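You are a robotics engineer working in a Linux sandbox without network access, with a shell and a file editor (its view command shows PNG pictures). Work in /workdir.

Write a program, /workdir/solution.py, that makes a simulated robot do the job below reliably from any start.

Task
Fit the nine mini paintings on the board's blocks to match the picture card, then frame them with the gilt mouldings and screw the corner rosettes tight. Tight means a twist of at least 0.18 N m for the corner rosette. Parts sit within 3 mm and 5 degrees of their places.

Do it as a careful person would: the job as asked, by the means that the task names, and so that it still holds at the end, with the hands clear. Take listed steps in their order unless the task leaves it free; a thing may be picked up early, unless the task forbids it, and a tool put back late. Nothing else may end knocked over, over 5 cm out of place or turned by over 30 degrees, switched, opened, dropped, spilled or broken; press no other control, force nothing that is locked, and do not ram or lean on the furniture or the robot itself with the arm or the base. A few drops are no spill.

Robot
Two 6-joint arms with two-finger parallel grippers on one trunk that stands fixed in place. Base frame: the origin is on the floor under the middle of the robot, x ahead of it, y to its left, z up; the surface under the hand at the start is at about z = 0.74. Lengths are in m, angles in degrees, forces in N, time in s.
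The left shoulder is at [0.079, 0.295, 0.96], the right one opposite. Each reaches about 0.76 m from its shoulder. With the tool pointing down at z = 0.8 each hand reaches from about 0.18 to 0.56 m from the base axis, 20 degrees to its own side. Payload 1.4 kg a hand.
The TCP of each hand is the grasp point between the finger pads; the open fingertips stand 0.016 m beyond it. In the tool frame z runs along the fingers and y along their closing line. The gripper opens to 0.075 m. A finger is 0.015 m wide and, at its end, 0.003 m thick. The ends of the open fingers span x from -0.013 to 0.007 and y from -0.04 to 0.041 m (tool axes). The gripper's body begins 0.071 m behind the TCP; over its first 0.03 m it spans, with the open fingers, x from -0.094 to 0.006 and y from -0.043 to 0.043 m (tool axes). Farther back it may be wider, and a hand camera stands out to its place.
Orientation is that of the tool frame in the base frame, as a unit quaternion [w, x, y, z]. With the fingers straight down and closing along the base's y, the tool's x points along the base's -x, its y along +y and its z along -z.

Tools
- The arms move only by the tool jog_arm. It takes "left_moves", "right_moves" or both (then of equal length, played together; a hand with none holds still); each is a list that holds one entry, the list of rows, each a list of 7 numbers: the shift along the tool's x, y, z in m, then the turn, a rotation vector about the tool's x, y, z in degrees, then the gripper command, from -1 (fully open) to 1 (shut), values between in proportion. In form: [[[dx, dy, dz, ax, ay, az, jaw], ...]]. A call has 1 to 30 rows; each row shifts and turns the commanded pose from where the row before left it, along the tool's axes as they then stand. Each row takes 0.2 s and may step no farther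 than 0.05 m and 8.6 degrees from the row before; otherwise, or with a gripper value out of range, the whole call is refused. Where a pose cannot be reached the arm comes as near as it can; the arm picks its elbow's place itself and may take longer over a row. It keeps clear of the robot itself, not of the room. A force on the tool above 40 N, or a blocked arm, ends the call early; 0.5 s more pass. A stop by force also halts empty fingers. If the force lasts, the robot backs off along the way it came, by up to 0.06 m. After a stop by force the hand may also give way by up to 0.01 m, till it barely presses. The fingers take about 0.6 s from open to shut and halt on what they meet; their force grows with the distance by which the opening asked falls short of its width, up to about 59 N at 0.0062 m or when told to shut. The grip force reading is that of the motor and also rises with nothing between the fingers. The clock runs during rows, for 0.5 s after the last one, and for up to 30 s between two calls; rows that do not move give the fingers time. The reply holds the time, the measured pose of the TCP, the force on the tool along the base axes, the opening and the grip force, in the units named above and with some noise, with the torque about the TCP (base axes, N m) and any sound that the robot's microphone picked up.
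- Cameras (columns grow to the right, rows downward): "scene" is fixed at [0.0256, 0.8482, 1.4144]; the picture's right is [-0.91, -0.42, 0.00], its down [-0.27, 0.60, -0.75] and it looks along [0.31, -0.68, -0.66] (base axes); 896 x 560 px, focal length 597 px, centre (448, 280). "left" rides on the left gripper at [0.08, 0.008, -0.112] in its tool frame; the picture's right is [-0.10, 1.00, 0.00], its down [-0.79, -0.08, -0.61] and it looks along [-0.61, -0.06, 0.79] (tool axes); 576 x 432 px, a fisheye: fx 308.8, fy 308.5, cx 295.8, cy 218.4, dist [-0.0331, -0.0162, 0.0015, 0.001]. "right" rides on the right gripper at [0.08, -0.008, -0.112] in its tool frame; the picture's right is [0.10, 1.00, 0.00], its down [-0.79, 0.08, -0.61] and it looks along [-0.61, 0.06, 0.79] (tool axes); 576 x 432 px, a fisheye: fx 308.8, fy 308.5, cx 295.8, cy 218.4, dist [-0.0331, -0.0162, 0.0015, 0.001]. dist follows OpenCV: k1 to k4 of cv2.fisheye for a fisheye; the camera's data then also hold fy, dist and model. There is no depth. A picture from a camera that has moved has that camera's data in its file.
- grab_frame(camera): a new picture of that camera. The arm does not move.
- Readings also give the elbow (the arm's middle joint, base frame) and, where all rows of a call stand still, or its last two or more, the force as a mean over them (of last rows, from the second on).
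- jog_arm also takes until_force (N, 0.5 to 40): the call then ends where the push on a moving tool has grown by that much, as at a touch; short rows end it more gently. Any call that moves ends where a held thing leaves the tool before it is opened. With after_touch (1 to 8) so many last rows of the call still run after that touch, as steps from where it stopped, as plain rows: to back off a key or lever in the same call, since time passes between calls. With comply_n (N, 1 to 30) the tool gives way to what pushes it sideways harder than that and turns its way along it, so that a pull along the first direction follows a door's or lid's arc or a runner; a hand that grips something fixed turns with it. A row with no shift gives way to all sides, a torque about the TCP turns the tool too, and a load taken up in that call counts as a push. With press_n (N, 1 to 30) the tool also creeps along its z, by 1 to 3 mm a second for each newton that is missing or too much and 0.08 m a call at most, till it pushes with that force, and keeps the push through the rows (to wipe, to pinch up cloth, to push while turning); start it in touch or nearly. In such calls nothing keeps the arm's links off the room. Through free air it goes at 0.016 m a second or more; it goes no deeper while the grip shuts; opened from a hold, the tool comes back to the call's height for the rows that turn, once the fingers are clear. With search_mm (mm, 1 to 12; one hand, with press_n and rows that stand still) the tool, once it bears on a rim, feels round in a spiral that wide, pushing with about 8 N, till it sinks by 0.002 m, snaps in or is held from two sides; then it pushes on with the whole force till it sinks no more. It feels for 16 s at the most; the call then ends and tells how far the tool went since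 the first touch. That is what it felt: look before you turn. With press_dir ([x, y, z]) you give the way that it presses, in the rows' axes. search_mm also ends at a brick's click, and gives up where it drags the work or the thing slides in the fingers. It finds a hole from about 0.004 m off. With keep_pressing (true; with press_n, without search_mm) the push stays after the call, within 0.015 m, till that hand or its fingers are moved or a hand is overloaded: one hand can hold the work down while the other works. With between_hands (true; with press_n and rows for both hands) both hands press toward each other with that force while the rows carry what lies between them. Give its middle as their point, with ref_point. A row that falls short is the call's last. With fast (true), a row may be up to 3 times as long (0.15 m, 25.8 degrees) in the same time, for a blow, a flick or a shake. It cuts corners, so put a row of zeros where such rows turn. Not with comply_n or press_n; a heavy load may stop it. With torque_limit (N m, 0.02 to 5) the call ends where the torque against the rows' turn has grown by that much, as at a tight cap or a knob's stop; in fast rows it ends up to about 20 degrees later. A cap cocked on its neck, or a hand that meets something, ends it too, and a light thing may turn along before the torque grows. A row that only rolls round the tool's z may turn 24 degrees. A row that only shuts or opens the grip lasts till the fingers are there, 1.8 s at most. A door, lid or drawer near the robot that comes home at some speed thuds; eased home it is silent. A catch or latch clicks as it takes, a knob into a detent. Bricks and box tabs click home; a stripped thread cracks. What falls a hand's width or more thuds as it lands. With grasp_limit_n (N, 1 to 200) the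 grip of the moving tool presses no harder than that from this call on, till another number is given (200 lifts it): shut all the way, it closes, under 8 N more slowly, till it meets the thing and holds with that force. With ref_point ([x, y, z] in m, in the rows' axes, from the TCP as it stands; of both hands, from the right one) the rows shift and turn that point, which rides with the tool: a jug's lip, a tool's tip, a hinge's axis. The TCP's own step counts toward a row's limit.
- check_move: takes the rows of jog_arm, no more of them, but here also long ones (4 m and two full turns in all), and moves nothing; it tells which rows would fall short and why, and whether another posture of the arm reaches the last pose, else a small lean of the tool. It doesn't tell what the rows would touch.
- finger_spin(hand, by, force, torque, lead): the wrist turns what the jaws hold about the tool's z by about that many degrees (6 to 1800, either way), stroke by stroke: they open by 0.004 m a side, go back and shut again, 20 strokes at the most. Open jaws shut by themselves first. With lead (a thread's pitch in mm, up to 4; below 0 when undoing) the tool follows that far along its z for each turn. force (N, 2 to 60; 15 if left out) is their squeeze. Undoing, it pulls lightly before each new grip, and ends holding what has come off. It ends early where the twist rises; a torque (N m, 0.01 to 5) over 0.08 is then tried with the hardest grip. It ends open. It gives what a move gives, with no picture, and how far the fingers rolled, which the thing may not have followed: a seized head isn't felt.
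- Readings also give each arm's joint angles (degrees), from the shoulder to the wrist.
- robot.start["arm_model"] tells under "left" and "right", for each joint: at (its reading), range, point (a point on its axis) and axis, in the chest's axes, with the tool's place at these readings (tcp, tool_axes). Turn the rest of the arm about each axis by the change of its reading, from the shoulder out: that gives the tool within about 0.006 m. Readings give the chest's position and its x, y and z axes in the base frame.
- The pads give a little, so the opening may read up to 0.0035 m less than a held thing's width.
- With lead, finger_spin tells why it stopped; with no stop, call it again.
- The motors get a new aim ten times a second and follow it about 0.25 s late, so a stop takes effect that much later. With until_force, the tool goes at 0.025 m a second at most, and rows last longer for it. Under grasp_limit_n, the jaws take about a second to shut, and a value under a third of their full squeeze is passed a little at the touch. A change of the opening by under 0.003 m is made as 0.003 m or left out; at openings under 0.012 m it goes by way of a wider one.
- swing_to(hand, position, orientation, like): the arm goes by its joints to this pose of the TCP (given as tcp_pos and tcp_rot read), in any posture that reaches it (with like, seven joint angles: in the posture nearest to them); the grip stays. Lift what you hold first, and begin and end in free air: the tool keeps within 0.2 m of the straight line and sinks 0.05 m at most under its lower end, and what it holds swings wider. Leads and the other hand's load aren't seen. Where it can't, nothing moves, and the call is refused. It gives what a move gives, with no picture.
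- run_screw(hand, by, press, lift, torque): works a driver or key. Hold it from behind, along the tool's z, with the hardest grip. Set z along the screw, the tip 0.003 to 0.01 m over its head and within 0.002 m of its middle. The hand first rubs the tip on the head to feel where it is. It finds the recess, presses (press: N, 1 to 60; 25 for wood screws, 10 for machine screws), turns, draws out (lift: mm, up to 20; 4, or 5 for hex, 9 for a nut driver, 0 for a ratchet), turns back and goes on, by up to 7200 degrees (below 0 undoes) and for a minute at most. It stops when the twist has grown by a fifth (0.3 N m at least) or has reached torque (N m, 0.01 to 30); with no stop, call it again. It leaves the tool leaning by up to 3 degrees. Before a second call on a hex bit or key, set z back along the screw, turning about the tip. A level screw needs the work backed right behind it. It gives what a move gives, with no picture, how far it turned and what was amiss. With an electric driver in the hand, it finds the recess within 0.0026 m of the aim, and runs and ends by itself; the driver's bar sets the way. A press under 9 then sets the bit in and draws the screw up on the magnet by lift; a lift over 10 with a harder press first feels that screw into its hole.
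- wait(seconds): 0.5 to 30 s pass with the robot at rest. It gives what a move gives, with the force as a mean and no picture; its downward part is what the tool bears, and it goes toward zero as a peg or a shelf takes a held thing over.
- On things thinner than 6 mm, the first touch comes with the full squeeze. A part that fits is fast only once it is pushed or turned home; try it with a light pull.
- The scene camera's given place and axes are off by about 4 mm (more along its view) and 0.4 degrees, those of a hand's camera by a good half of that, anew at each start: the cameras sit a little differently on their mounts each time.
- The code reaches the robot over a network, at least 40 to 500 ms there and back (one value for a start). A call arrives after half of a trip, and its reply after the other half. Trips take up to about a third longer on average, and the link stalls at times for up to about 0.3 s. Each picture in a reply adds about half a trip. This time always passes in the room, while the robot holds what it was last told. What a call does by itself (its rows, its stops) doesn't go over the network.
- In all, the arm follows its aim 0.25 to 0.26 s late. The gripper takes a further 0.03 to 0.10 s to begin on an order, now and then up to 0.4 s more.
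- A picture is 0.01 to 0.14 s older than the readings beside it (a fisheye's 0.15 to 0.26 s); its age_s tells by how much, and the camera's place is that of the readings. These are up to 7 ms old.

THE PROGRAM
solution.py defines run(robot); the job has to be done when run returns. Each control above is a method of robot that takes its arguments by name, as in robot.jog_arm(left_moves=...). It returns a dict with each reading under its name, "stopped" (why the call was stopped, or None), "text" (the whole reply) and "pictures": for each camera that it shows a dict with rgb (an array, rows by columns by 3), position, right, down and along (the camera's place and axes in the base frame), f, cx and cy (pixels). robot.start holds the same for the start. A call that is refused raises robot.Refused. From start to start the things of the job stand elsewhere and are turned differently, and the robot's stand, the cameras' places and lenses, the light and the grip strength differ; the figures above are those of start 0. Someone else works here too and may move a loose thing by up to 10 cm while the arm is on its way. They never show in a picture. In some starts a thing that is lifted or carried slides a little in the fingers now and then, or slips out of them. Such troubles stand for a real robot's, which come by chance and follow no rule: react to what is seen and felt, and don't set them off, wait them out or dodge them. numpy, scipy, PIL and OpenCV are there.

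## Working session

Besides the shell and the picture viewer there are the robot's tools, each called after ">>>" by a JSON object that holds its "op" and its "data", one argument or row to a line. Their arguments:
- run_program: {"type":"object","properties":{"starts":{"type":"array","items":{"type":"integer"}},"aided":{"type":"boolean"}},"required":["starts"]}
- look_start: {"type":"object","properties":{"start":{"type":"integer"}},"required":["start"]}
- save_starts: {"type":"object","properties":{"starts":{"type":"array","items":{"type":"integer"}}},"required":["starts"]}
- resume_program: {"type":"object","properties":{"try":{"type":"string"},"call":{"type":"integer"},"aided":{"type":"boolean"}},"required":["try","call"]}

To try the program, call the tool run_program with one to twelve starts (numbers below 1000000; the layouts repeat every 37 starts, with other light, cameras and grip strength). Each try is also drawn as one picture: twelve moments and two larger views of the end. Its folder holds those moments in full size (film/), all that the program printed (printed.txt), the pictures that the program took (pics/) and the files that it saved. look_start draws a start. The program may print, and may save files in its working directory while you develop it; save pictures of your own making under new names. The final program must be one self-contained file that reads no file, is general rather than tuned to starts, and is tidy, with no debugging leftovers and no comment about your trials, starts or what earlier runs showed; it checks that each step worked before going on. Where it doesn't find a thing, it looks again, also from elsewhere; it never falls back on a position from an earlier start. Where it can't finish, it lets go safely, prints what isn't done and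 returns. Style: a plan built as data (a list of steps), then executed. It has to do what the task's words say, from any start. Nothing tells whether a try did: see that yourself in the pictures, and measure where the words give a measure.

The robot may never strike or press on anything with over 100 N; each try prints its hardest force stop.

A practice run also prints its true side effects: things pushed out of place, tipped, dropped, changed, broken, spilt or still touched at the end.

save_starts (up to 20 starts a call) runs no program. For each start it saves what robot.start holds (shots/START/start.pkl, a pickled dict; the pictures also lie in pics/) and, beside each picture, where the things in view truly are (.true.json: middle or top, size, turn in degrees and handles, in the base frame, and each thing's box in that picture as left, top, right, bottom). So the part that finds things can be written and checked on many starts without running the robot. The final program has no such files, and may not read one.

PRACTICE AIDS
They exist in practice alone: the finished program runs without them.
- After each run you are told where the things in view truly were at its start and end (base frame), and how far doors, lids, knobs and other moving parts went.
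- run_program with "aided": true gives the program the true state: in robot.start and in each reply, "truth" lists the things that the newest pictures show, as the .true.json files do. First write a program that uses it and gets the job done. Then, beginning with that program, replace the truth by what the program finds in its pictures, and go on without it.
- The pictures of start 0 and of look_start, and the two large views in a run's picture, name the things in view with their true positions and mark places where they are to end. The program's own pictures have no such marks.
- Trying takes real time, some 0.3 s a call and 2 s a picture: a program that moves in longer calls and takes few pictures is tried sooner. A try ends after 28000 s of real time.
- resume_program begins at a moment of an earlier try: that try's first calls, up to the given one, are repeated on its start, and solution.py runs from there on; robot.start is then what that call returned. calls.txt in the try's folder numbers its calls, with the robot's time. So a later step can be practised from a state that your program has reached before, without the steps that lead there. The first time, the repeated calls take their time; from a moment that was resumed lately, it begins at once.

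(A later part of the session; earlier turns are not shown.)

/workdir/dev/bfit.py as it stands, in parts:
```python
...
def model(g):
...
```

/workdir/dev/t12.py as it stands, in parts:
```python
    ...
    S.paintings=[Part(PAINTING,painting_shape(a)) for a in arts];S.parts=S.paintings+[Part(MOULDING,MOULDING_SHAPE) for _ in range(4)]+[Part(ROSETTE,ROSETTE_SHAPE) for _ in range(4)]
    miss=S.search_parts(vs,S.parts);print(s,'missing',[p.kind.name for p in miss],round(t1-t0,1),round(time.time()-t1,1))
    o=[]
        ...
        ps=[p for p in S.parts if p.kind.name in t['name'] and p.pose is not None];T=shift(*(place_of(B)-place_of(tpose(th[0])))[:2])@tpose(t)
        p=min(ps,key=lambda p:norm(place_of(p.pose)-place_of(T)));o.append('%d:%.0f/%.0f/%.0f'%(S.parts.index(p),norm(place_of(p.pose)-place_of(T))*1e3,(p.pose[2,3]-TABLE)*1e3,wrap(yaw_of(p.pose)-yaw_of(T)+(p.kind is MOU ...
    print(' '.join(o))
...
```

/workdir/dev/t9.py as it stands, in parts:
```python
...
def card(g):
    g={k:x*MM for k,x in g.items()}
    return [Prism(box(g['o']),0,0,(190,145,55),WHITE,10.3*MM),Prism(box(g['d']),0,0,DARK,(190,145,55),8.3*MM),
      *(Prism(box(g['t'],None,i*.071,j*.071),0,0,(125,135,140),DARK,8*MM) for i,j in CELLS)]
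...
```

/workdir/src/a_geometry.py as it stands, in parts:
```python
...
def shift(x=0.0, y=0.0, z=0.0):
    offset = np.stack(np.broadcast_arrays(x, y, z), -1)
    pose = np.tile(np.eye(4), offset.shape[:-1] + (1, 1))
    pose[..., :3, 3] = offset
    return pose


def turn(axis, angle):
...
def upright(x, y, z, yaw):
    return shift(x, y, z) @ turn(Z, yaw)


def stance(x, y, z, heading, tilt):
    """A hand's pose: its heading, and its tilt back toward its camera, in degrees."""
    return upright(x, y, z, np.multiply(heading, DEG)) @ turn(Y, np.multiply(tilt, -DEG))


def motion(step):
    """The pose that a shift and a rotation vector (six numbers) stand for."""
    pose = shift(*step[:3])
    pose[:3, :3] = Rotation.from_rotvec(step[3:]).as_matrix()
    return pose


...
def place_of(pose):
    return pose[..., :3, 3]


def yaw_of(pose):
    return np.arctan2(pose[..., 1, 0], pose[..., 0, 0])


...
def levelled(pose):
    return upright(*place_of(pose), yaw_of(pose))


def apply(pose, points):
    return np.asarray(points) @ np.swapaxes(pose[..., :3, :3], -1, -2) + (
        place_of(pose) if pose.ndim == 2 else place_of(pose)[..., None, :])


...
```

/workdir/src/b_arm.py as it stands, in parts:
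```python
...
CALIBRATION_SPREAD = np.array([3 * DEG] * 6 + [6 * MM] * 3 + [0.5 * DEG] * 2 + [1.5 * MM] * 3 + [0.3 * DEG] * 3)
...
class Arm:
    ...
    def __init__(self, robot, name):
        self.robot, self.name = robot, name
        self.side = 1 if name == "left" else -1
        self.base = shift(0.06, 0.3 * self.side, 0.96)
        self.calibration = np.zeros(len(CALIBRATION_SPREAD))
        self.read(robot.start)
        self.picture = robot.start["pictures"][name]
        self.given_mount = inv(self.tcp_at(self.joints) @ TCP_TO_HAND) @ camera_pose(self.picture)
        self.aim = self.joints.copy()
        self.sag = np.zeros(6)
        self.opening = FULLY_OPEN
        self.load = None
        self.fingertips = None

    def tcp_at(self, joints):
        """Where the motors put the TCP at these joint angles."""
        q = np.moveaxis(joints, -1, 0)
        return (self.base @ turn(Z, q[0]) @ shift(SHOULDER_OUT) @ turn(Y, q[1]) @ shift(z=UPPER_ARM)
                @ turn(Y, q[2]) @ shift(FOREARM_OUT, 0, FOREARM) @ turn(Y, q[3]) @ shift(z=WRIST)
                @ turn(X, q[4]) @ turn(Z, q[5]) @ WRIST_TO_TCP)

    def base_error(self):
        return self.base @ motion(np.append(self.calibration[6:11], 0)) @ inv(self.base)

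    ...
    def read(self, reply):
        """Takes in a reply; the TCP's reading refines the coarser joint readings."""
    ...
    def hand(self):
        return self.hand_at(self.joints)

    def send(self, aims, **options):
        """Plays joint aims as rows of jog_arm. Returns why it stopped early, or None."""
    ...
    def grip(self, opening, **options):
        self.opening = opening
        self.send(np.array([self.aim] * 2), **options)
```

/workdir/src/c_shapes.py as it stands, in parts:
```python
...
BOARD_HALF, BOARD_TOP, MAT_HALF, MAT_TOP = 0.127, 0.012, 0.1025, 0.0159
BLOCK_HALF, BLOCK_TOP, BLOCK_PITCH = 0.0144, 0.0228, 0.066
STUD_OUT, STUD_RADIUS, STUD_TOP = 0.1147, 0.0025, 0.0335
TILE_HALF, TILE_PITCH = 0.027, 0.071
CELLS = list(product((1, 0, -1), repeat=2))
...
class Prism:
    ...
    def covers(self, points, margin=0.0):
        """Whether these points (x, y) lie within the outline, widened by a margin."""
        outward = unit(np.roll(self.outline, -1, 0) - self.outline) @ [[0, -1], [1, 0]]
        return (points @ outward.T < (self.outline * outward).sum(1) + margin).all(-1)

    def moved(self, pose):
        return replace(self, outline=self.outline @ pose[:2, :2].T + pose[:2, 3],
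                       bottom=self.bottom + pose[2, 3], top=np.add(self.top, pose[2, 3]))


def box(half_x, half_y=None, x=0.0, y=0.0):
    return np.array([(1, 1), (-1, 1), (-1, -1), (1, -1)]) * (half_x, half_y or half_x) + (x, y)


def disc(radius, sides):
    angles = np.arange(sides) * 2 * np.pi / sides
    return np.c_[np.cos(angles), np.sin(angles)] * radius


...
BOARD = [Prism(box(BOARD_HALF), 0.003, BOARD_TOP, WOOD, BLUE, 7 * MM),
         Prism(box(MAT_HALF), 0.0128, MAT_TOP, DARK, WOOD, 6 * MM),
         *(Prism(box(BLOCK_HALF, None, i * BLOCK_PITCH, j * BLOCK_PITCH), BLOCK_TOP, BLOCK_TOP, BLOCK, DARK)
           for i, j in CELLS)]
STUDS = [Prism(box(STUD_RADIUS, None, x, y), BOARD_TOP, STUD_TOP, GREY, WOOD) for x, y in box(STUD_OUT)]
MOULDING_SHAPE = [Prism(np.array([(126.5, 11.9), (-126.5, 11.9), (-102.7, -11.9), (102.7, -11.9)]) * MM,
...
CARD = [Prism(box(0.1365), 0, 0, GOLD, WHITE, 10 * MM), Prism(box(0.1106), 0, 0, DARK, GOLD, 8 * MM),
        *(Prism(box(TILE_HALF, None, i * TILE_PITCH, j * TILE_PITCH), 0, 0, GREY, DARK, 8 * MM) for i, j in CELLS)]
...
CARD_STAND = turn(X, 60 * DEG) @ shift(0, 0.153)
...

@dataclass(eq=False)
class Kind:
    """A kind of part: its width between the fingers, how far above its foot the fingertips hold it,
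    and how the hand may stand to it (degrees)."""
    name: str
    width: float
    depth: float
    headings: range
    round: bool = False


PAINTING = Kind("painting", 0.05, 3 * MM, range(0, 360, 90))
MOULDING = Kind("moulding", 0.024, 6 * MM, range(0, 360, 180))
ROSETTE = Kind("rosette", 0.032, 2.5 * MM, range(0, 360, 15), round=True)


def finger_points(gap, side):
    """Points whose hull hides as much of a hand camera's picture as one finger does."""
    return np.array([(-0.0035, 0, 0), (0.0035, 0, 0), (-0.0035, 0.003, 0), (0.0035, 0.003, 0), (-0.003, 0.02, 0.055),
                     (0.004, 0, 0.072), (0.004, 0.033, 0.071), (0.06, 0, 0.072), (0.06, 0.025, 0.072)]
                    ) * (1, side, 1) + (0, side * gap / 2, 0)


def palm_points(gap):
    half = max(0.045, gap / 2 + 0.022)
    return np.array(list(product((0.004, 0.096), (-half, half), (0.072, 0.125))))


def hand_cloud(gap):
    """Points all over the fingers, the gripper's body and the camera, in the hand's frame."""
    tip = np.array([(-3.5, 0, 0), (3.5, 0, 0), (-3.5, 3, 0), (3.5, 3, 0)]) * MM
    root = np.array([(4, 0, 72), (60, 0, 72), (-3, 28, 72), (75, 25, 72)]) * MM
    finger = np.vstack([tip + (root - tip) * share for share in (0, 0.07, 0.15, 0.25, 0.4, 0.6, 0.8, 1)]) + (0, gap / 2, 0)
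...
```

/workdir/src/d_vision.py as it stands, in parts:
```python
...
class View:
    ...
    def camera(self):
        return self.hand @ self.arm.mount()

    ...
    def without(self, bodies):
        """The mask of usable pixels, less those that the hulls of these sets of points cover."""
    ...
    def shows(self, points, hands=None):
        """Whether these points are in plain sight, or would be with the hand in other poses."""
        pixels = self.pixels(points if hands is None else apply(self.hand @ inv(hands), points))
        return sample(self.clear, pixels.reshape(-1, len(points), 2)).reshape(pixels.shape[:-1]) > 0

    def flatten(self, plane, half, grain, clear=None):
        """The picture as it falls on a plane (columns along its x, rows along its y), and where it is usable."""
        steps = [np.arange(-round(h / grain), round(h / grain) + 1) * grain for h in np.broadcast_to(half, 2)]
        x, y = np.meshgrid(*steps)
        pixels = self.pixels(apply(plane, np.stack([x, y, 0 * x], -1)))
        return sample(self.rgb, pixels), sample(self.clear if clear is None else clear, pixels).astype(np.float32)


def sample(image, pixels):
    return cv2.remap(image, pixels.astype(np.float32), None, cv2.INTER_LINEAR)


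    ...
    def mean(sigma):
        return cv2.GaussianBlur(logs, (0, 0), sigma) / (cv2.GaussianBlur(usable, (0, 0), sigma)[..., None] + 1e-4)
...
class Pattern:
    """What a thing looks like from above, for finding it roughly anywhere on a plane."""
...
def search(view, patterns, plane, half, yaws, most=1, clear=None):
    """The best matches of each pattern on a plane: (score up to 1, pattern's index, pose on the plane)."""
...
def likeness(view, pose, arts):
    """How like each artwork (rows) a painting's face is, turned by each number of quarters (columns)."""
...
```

View /workdir/tmp/a.png

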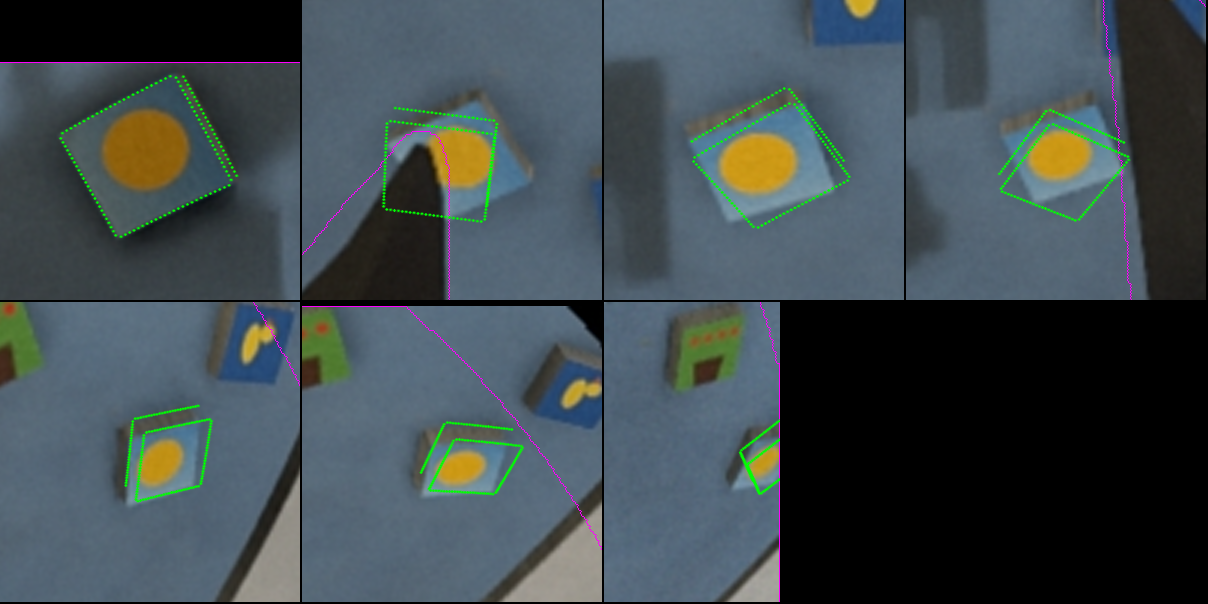

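```bash
cd /workdir; python - <<'E'
import re
def sub(f,a,b):
    s=open(f).read();assert s.count(a)==1,(f,a,s.count(a));open(f,'w').write(s.replace(a,b))
f='src/c_shapes.py'
s=open(f).read()
i=s.index('@dataclass(eq=False)\nclass Kind');j=s.index('def finger_points')
s=s[:i]+'''@dataclass(eq=False)
class Kind:
    """A kind of part: its width between the fingers, how far above its foot the fingertips hold it,
    how the hand may stand to it (degrees) and where along it, and its turns that look different."""
    name: str
    width: float
    depth: float
    headings: tuple
    offsets: tuple = (0,)
    yaws: tuple = (0,)

    @cached_property
    def grips(self):
        """The heading, offset and tilt of each grasp."""
        return np.array(list(product(self.headings, self.offsets, TILTS))).T

    @cached_property
    def grasps(self):
        """The hand's pose on the part in each grasp."""
        heading, offset, tilt = self.grips
        return turn(Z, heading * DEG) @ stance(offset, 0, self.depth + PINCH, 0, tilt) @ shift(z=-PINCH)


TILTS = (-15, 0, 10, 20, 30, 40, 47)
PINCH = 3 * MM
PAINTING = Kind("painting", 0.05, 3 * MM, (0, 90, 180, 270), yaws=tuple(range(0, 360, 15)))
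MOULDING = Kind("moulding", 0.024, 6 * MM, (0, 180), (-0.055, 0, 0.055), tuple(range(0, 180, 4)))
ROSETTE = Kind("rosette", 0.032, 2.5 * MM, (0,))
MIDDLE_BLOCK = Kind("board", 2 * BLOCK_HALF, MAT_TOP + 2 * MM, (0, 90, 180, 270))


'''+s[j:]
open(f,'w').write(s)
sub(f,'STUD_OUT, STUD_RADIUS, STUD_TOP = 0.1147, 0.0025, 0.0335','STUD_OUT, STUD_TOP = 0.1147, 0.0335')
sub(f,'box(STUD_RADIUS, None, x, y)','box(0.007, None, x, y)')
f='src/b_arm.py'
sub(f,'''        self.calibration = np.zeros(len(CALIBRATION_SPREAD))
''','''        self.calibration, self.frame = np.zeros(len(CALIBRATION_SPREAD)), np.eye(4)
''')
sub(f,'return self.base @ motion(np.append','return self.frame @ self.base @ motion(np.append')
sub(f,'''        self.load = None
        self.fingertips = None''','''        self.fingertips = self.held = self.load = None''')
sub(f,'''        self.opening = opening
        self.send(np.array([self.aim] * 2), **options)
''','''        self.opening = opening
        self.send(np.array([self.aim] * 2), **options)

    def reset_aim(self):
        """Sets the aim outright, after a tool of the robot has moved it by an unknown amount."""
        self.aim = self.joints + self.sag
        tcp = self.tcp_at(self.aim)
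        *xyz, w = Rotation.from_matrix(tcp[:3, :3]).as_quat().tolist()
        self.read(self.robot.swing_to(hand=self.name, position=place_of(tcp).tolist(), orientation=[w, *xyz]))
''')
E
cat > src/f_scene.py <<'E'
# ---------------------------------------------------------------------------------------- scene

GRAIN = 2 * MM
GRID_X, GRID_Y = np.meshgrid(np.arange(550) * GRAIN, np.arange(-450, 451) * GRAIN)


@dataclass(eq=False)
class Part:
    """A part, its pose while it lies at a known spot, and where it was last known to be.
    Once it is fitted, its place is the pose in the board's frame where it belongs."""
    kind: Kind
    shape: list
    pose: np.ndarray = None
    last_known: np.ndarray = None
    place: np.ndarray = None
    tight: bool = False

    @property
    def hull(self):
        return apply(self.pose, self.shape[0].hull)

    @cached_property
    def pattern(self):
        return Pattern(self.shape, 2 * MM if self.kind is ROSETTE else 2.5 * MM, 3)

    def lose(self, near=None):
        self.last_known, self.pose, self.place = self.pose if near is None else near, None, None


def cells_of(points):
    """The columns and rows of the scene's maps at which points lie."""
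    cells = np.round(points[..., :2] / GRAIN).astype(np.int32) + np.int32([0, len(GRID_X) // 2])
    return np.clip(cells, 0, np.int32(GRID_X.shape[::-1]) - 1)


def at(chart, points):
    cells = cells_of(points)
    return chart[cells[..., 1], cells[..., 0]]


def blank():
    return np.zeros(GRID_X.shape, np.float32)


def paint(chart, points, value):
    return cv2.fillConvexPoly(chart, cv2.convexHull(cells_of(points)), float(value))


def widened(chart, by):
    size = 2 * round(by / GRAIN) + 1
    return cv2.dilate(chart, cv2.getStructuringElement(cv2.MORPH_ELLIPSE, (size, size)))


def search_card(view):
    """The rough pose of the framed picture on the card."""
    pattern = Pattern(CARD, 4 * MM, 3)
    planes = [upright(x, 0, TABLE, yaw * DEG - QUARTER) @ CARD_STAND for x in np.arange(0.5, 0.9, 0.025) for yaw in (-9, 0, 9)]
    return max((search(view, [pattern], plane, (0.45, 0.02), [0])[0] for plane in planes), key=lambda match: match[0])[2]


def sight_card(view, guess):
    """The pose of the framed picture on the card near a guess, or None."""
    found = fit(view, CARD, guess, (6 * MM, 12 * MM, 4 * DEG, 2 * DEG))
    found = fit(view, CARD, found.pose, (3 * MM, 8 * MM, 2 * DEG, 1 * DEG))
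    return found.pose if found.count > 200 and found.support > 0.8 else None


def read_artworks(views, card):
    """The card's nine artworks, each from the nearest view that shows it whole."""
    sightings, arts = [(view, sight_card(view, card)) for view in views], []
    for row, column in CELLS:
        tiles = [(view, pose @ shift(-column * TILE_PITCH, row * TILE_PITCH)) for view, pose in sightings if pose is not None]
        tiles.sort(key=lambda tile: norm(place_of(tile[0].camera) - place_of(tile[1])))
        faces = [view.flatten(tile, TILE_HALF, TILE_HALF / 20) for view, tile in tiles]
        arts += [rgb for rgb, usable in faces if usable.mean() > 0.98][:1]
    return arts


def shows_gem(view, pose):
    """Whether a rosette's red middle is seen."""
    gem, rim = (sample(view.rgb, view.pixels(apply(pose, np.c_[disc(radius, 12), [height] * 12]))[None])[0] + 8
                for radius, height in ((2.5 * MM, 0.012), (0.011, 0.0095)))
    return np.median(gem[:, 0] / gem[:, 1]) > 1.4 * np.median(rim[:, 0] / rim[:, 1])


class Scene:
    """What is known of the table: where the card, the board and the parts are."""

    def __init__(self):
        self.board = None
        self.paintings, self.parts = [], []
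        self.off_table, self.card_relief = blank(), blank()

    def loose(self, kind=None):
        return [part for part in self.parts if part.place is None and kind in (None, part.kind)]

    def fitted(self):
        return [part for part in self.parts if part.place is not None]

    def part_at(self, place):
        return next((part for part in self.parts if part.place is place), None)

    def set_card(self, card):
        foot = levelled(card @ shift(0, -0.154))
        across, behind, _ = np.moveaxis(apply(inv(foot), np.dstack([GRID_X, GRID_Y, 0 * GRID_X])), -1, 0)
        self.card_relief = np.float32(np.clip((behind + 0.008) * np.tan(60 * DEG), 0, 0.29) * (abs(across - 0.06) < 0.23))

    def set_board(self, board):
        """Takes in a new pose of the board; what lies on it has gone along."""
        for part in self.parts:
            if part.pose is not None and self.over_board(part.pose):
                part.pose = board @ inv(self.board) @ part.pose
        self.board = board

    def over_board(self, pose):
        return bool(BOARD[0].covers(place_of(inv(self.board) @ pose)[:2]))

    def set_table(self, views):
        """Finds the table's top: the patch around the board that has the colour next to the board."""
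        blueness, count = blank(), blank()
        for view in views:
            pixels = view.pixels(np.dstack([GRID_X, GRID_Y, TABLE + 0 * GRID_X]))
            eye = place_of(view.camera)
            weight = sample(view.clear, pixels) * (np.hypot(GRID_X - eye[0], GRID_Y - eye[1]) < 0.6)
            blueness += weight * (np.log(sample(view.rgb, pixels) + 8) @ np.float32([-1, 0, 1]))
            count += weight
        blueness /= count + 1e-6
        board = paint(blank(), apply(self.board, BOARD[0].hull), 1)
        usual = np.median(blueness[(widened(board, 0.06) > widened(board, 0.02)) & (count > 0)])
        blue = cv2.morphologyEx(np.uint8((blueness > usual - 0.18) & (count > 0)), cv2.MORPH_OPEN, np.ones((9, 9)))
        _, patches = cv2.connectedComponents(blue | np.uint8(widened(board, 0.03)))
        top = np.argwhere((patches == at(patches, place_of(self.board))) & (blue > 0))[:, ::-1]
        self.off_table = cv2.fillConvexPoly(blank() + 1, cv2.convexHull(top.astype(np.int32)), 0)

    def relief(self, without=None):
        """A map of how high things stand over the table."""
        bodies = [] if self.board is None else [apply(self.board, prism.hull) for prism in BOARD + STUDS]
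        bodies += [part.hull for part in self.parts if part is not without and part.pose is not None]
        heights = blank()
        for points in sorted(bodies, key=lambda points: points[:, 2].max()):
            paint(heights, points, points[:, 2].max() - TABLE)
        return np.maximum(heights, self.card_relief)

    def unhidden(self, view, without=None):
        """The usable pixels of a view, less those that the other loose parts and the hand's load cover."""
        hulls = [part.hull for part in self.loose() if part is not without and part.pose is not None]
        if view.arm.held not in (None, without):
            hulls.append(apply(view.hand @ view.arm.load, view.arm.held.shape[0].hull))
        return view.without(hulls)

    def board_shape(self, without=None):
        """The board with the parts that are fitted to it."""
        return BOARD + [prism.moved(levelled(inv(self.board) @ part.pose))
                        for part in self.fitted() if part is not without for prism in part.shape]

    def sight_board(self, view, spread=3 * MM, guess=None):
        """Measures the board anew in a view. Returns whether that worked."""
        clear, shape, guess = self.unhidden(view), self.board_shape(), self.board if guess is None else guess
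        guess = upright(*place_of(guess)[:2], TABLE, yaw_of(guess))
        found = fit(view, shape, guess, (spread, 2 * MM, 0.4 * DEG, spread * 5), clear)
        found = fit(view, shape, found.pose, (1.5 * MM, 2 * MM, 0.4 * DEG, 0.5 * DEG), clear)
        good = found.count >= 60 and found.support > 0.6
        if good:
            self.set_board(found.pose)
        return good

    def search_board(self, view):
        """Searches a view for the board around its last place. Returns whether it was found."""
        pattern = Pattern(self.board_shape(), 3 * MM, 4)
        score, _, pose = search(view, [pattern], self.board @ shift(z=BLOCK_TOP), (0.14, 0.14), np.arange(-40, 41, 4) * DEG)[0]
        return score > 0.25 and self.sight_board(view, 5 * MM, pose @ shift(z=-BLOCK_TOP))

    def sight(self, view, part, guess, spread=5 * MM, height=1.5 * MM, lean=0.3 * DEG):
        """Measures a part near a guess. Returns its fit if the picture bears it out, else None."""
        clear = self.unhidden(view, part)
        twist = 1e-4 if part.kind is ROSETTE else spread / norm(part.shape[0].outline[0])
        found = fit(view, part.shape, guess, (spread, height, lean, twist), clear)
        found = fit(view, part.shape, found.pose, (1.5 * MM, height, lean, min(twist, 1 * DEG)), clear)
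        if found.count < 30 or found.support < 0.65 or part.kind is ROSETTE and not shows_gem(view, found.pose):
            return None
        return found

    def identify(self, view, part, guess, height, lean):
        """Like sight, but it also makes sure which painting it is, and which way round a part lies."""
        turns = {PAINTING: range(0, 90, 15), MOULDING: (0, 180), ROSETTE: (0,)}[part.kind]
        fits = [self.sight(view, part, guess @ turn(Z, angle * DEG), 4 * MM, height, lean) for angle in turns]
        found = max(filter(None, fits), key=lambda found: found.count, default=None)
        if found and part.kind is PAINTING:
            scores = likeness(view, found.pose, [painting.shape[0].colour for painting in self.paintings])
            index, quarters = np.unravel_index(scores.argmax(), scores.shape)
            found.pose = found.pose @ turn(Z, quarters * QUARTER)
            return found if self.paintings[index] is part and scores.max() > 0.6 else None
        if found and part.kind is MOULDING:
            ends = apply(found.pose, [(x, y, 0.006) for x in (-0.115, 0.115) for y in (-0.008, 0.008)])
            return found if view.shows(ends).reshape(2, 2).all(1).any() else None
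        return found

    def search_parts(self, views, parts, anyhow=False):
        """Searches views for parts that lie flat on the table, or anyhow on top of something."""
        level, height, lean = (TABLE + 0.015, 8 * MM, 8 * DEG) if anyhow else (TABLE, 1.5 * MM, 0.3 * DEG)
        for kind, least in product((PAINTING, MOULDING, ROSETTE), (0.55, 0.3)):
            for view in views:
                wanted = [part for part in parts if part.kind is kind and part.pose is None]
                models = wanted if kind is PAINTING else wanted[:1]
                middle = place_of(view.camera) - 0.5 * (view.camera[2, 3] - TABLE) * view.hand[:3, 2] / view.hand[2, 2]
                matches = search(view, [model.pattern for model in models], shift(*middle[:2], level + 0.01), (0.26, 0.26),
                                 np.multiply(kind.yaws, DEG), 1 if kind is PAINTING else 6, self.unhidden(view)) if models else []
                for score, index, pose in matches:
                    part = wanted[index] if kind is PAINTING else next((part for part in wanted if part.pose is None), None)
                    if part and score > least and not self.taken(pose, kind):
                        found = self.identify(view, part, pose @ shift(z=-0.01), height, lean)
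                        if found and not self.taken(found.pose, kind):
                            part.pose = found.pose
                            self.refine(views, part, height, lean)

    def refine(self, views, part, height, lean):
        """Measures a part again in the view that shows it best."""
        def worth(view):
            return view.shows(part.hull).mean() ** 3 * (view.camera[2, 3] - TABLE) / norm(place_of(view.camera) - place_of(part.pose)) ** 2
        found = self.identify(max(views, key=worth), part, part.pose, height, lean)
        if found:
            part.pose = found.pose

    def taken(self, pose, kind):
        """Whether the card, another loose part or a fitted part of this kind is at this spot."""
        return at(self.card_relief, place_of(pose)) > 0.02 or any(
            part.shape[0].covers(place_of(inv(part.pose) @ pose)[:2], 4 * MM)
            for part in self.parts if part.pose is not None and (part.place is None or part.kind is kind))
E
cd dev; sed -i 's/miss=S.search_parts(vs,S.parts);/S.search_parts(vs,S.parts);miss=[p for p in S.parts if p.pose is None];/; s/(not p.kind.round)/(p.kind is not ROSETTE)/' t12.py; time python t12.py
```

```text
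22 missing [] 1.2 32.3
0:9/-2/-4 1:4/1/-1 2:4/-1/-1 3:12/-0/-1 4:10/1/-1 5:7/3/-0 6:13/1/-1 7:5/1/-1 8:12/-1/-2 9:3/-2/-1 12:7/-4/-2 11:6/-3/-1 10:8/1/-1 14:8/-0/-0 13:6/-1/0
32 missing [] 1.2 30.2
0:0/-0/-1 1:1/1/-1 2:1/1/0 3:3/-0/-0 4:2/1/0 5:2/1/-0 6:4/2/0 7:2/-1/-0 8:3/-2/0 12:1/-1/-0 10:3/2/-0 9:2/-1/0 11:2/-2/-0 13:1/-1/0 14:1/-1/-0
23 missing [] 0.9 24.8
0:2/-0/-0 1:4/-0/1 2:1/-0/1 3:6/-1/1 4:6/1/0 5:4/1/0 6:4/0/0 7:4/-3/-0 8:2/-1/1 12:6/-4/1 10:3/2/1 9:2/1/0 11:3/-2/0 14:7/-1/0 15:7/-1/0
12 missing [] 0.9 33.0
0:2/-1/0 1:1/0/0 2:3/1/-0 3:3/-0/-0 4:4/1/-0 5:1/-0/0 6:3/-0/0 7:1/0/0 8:5/-5/0 9:2/0/-0 11:12/-2/1 10:1/-1/0 12:19/-4/1 16:2/-1/0 15:2/-1/0
real	2m12.458s
user	2m11.905s
sys	0m1.172s
```

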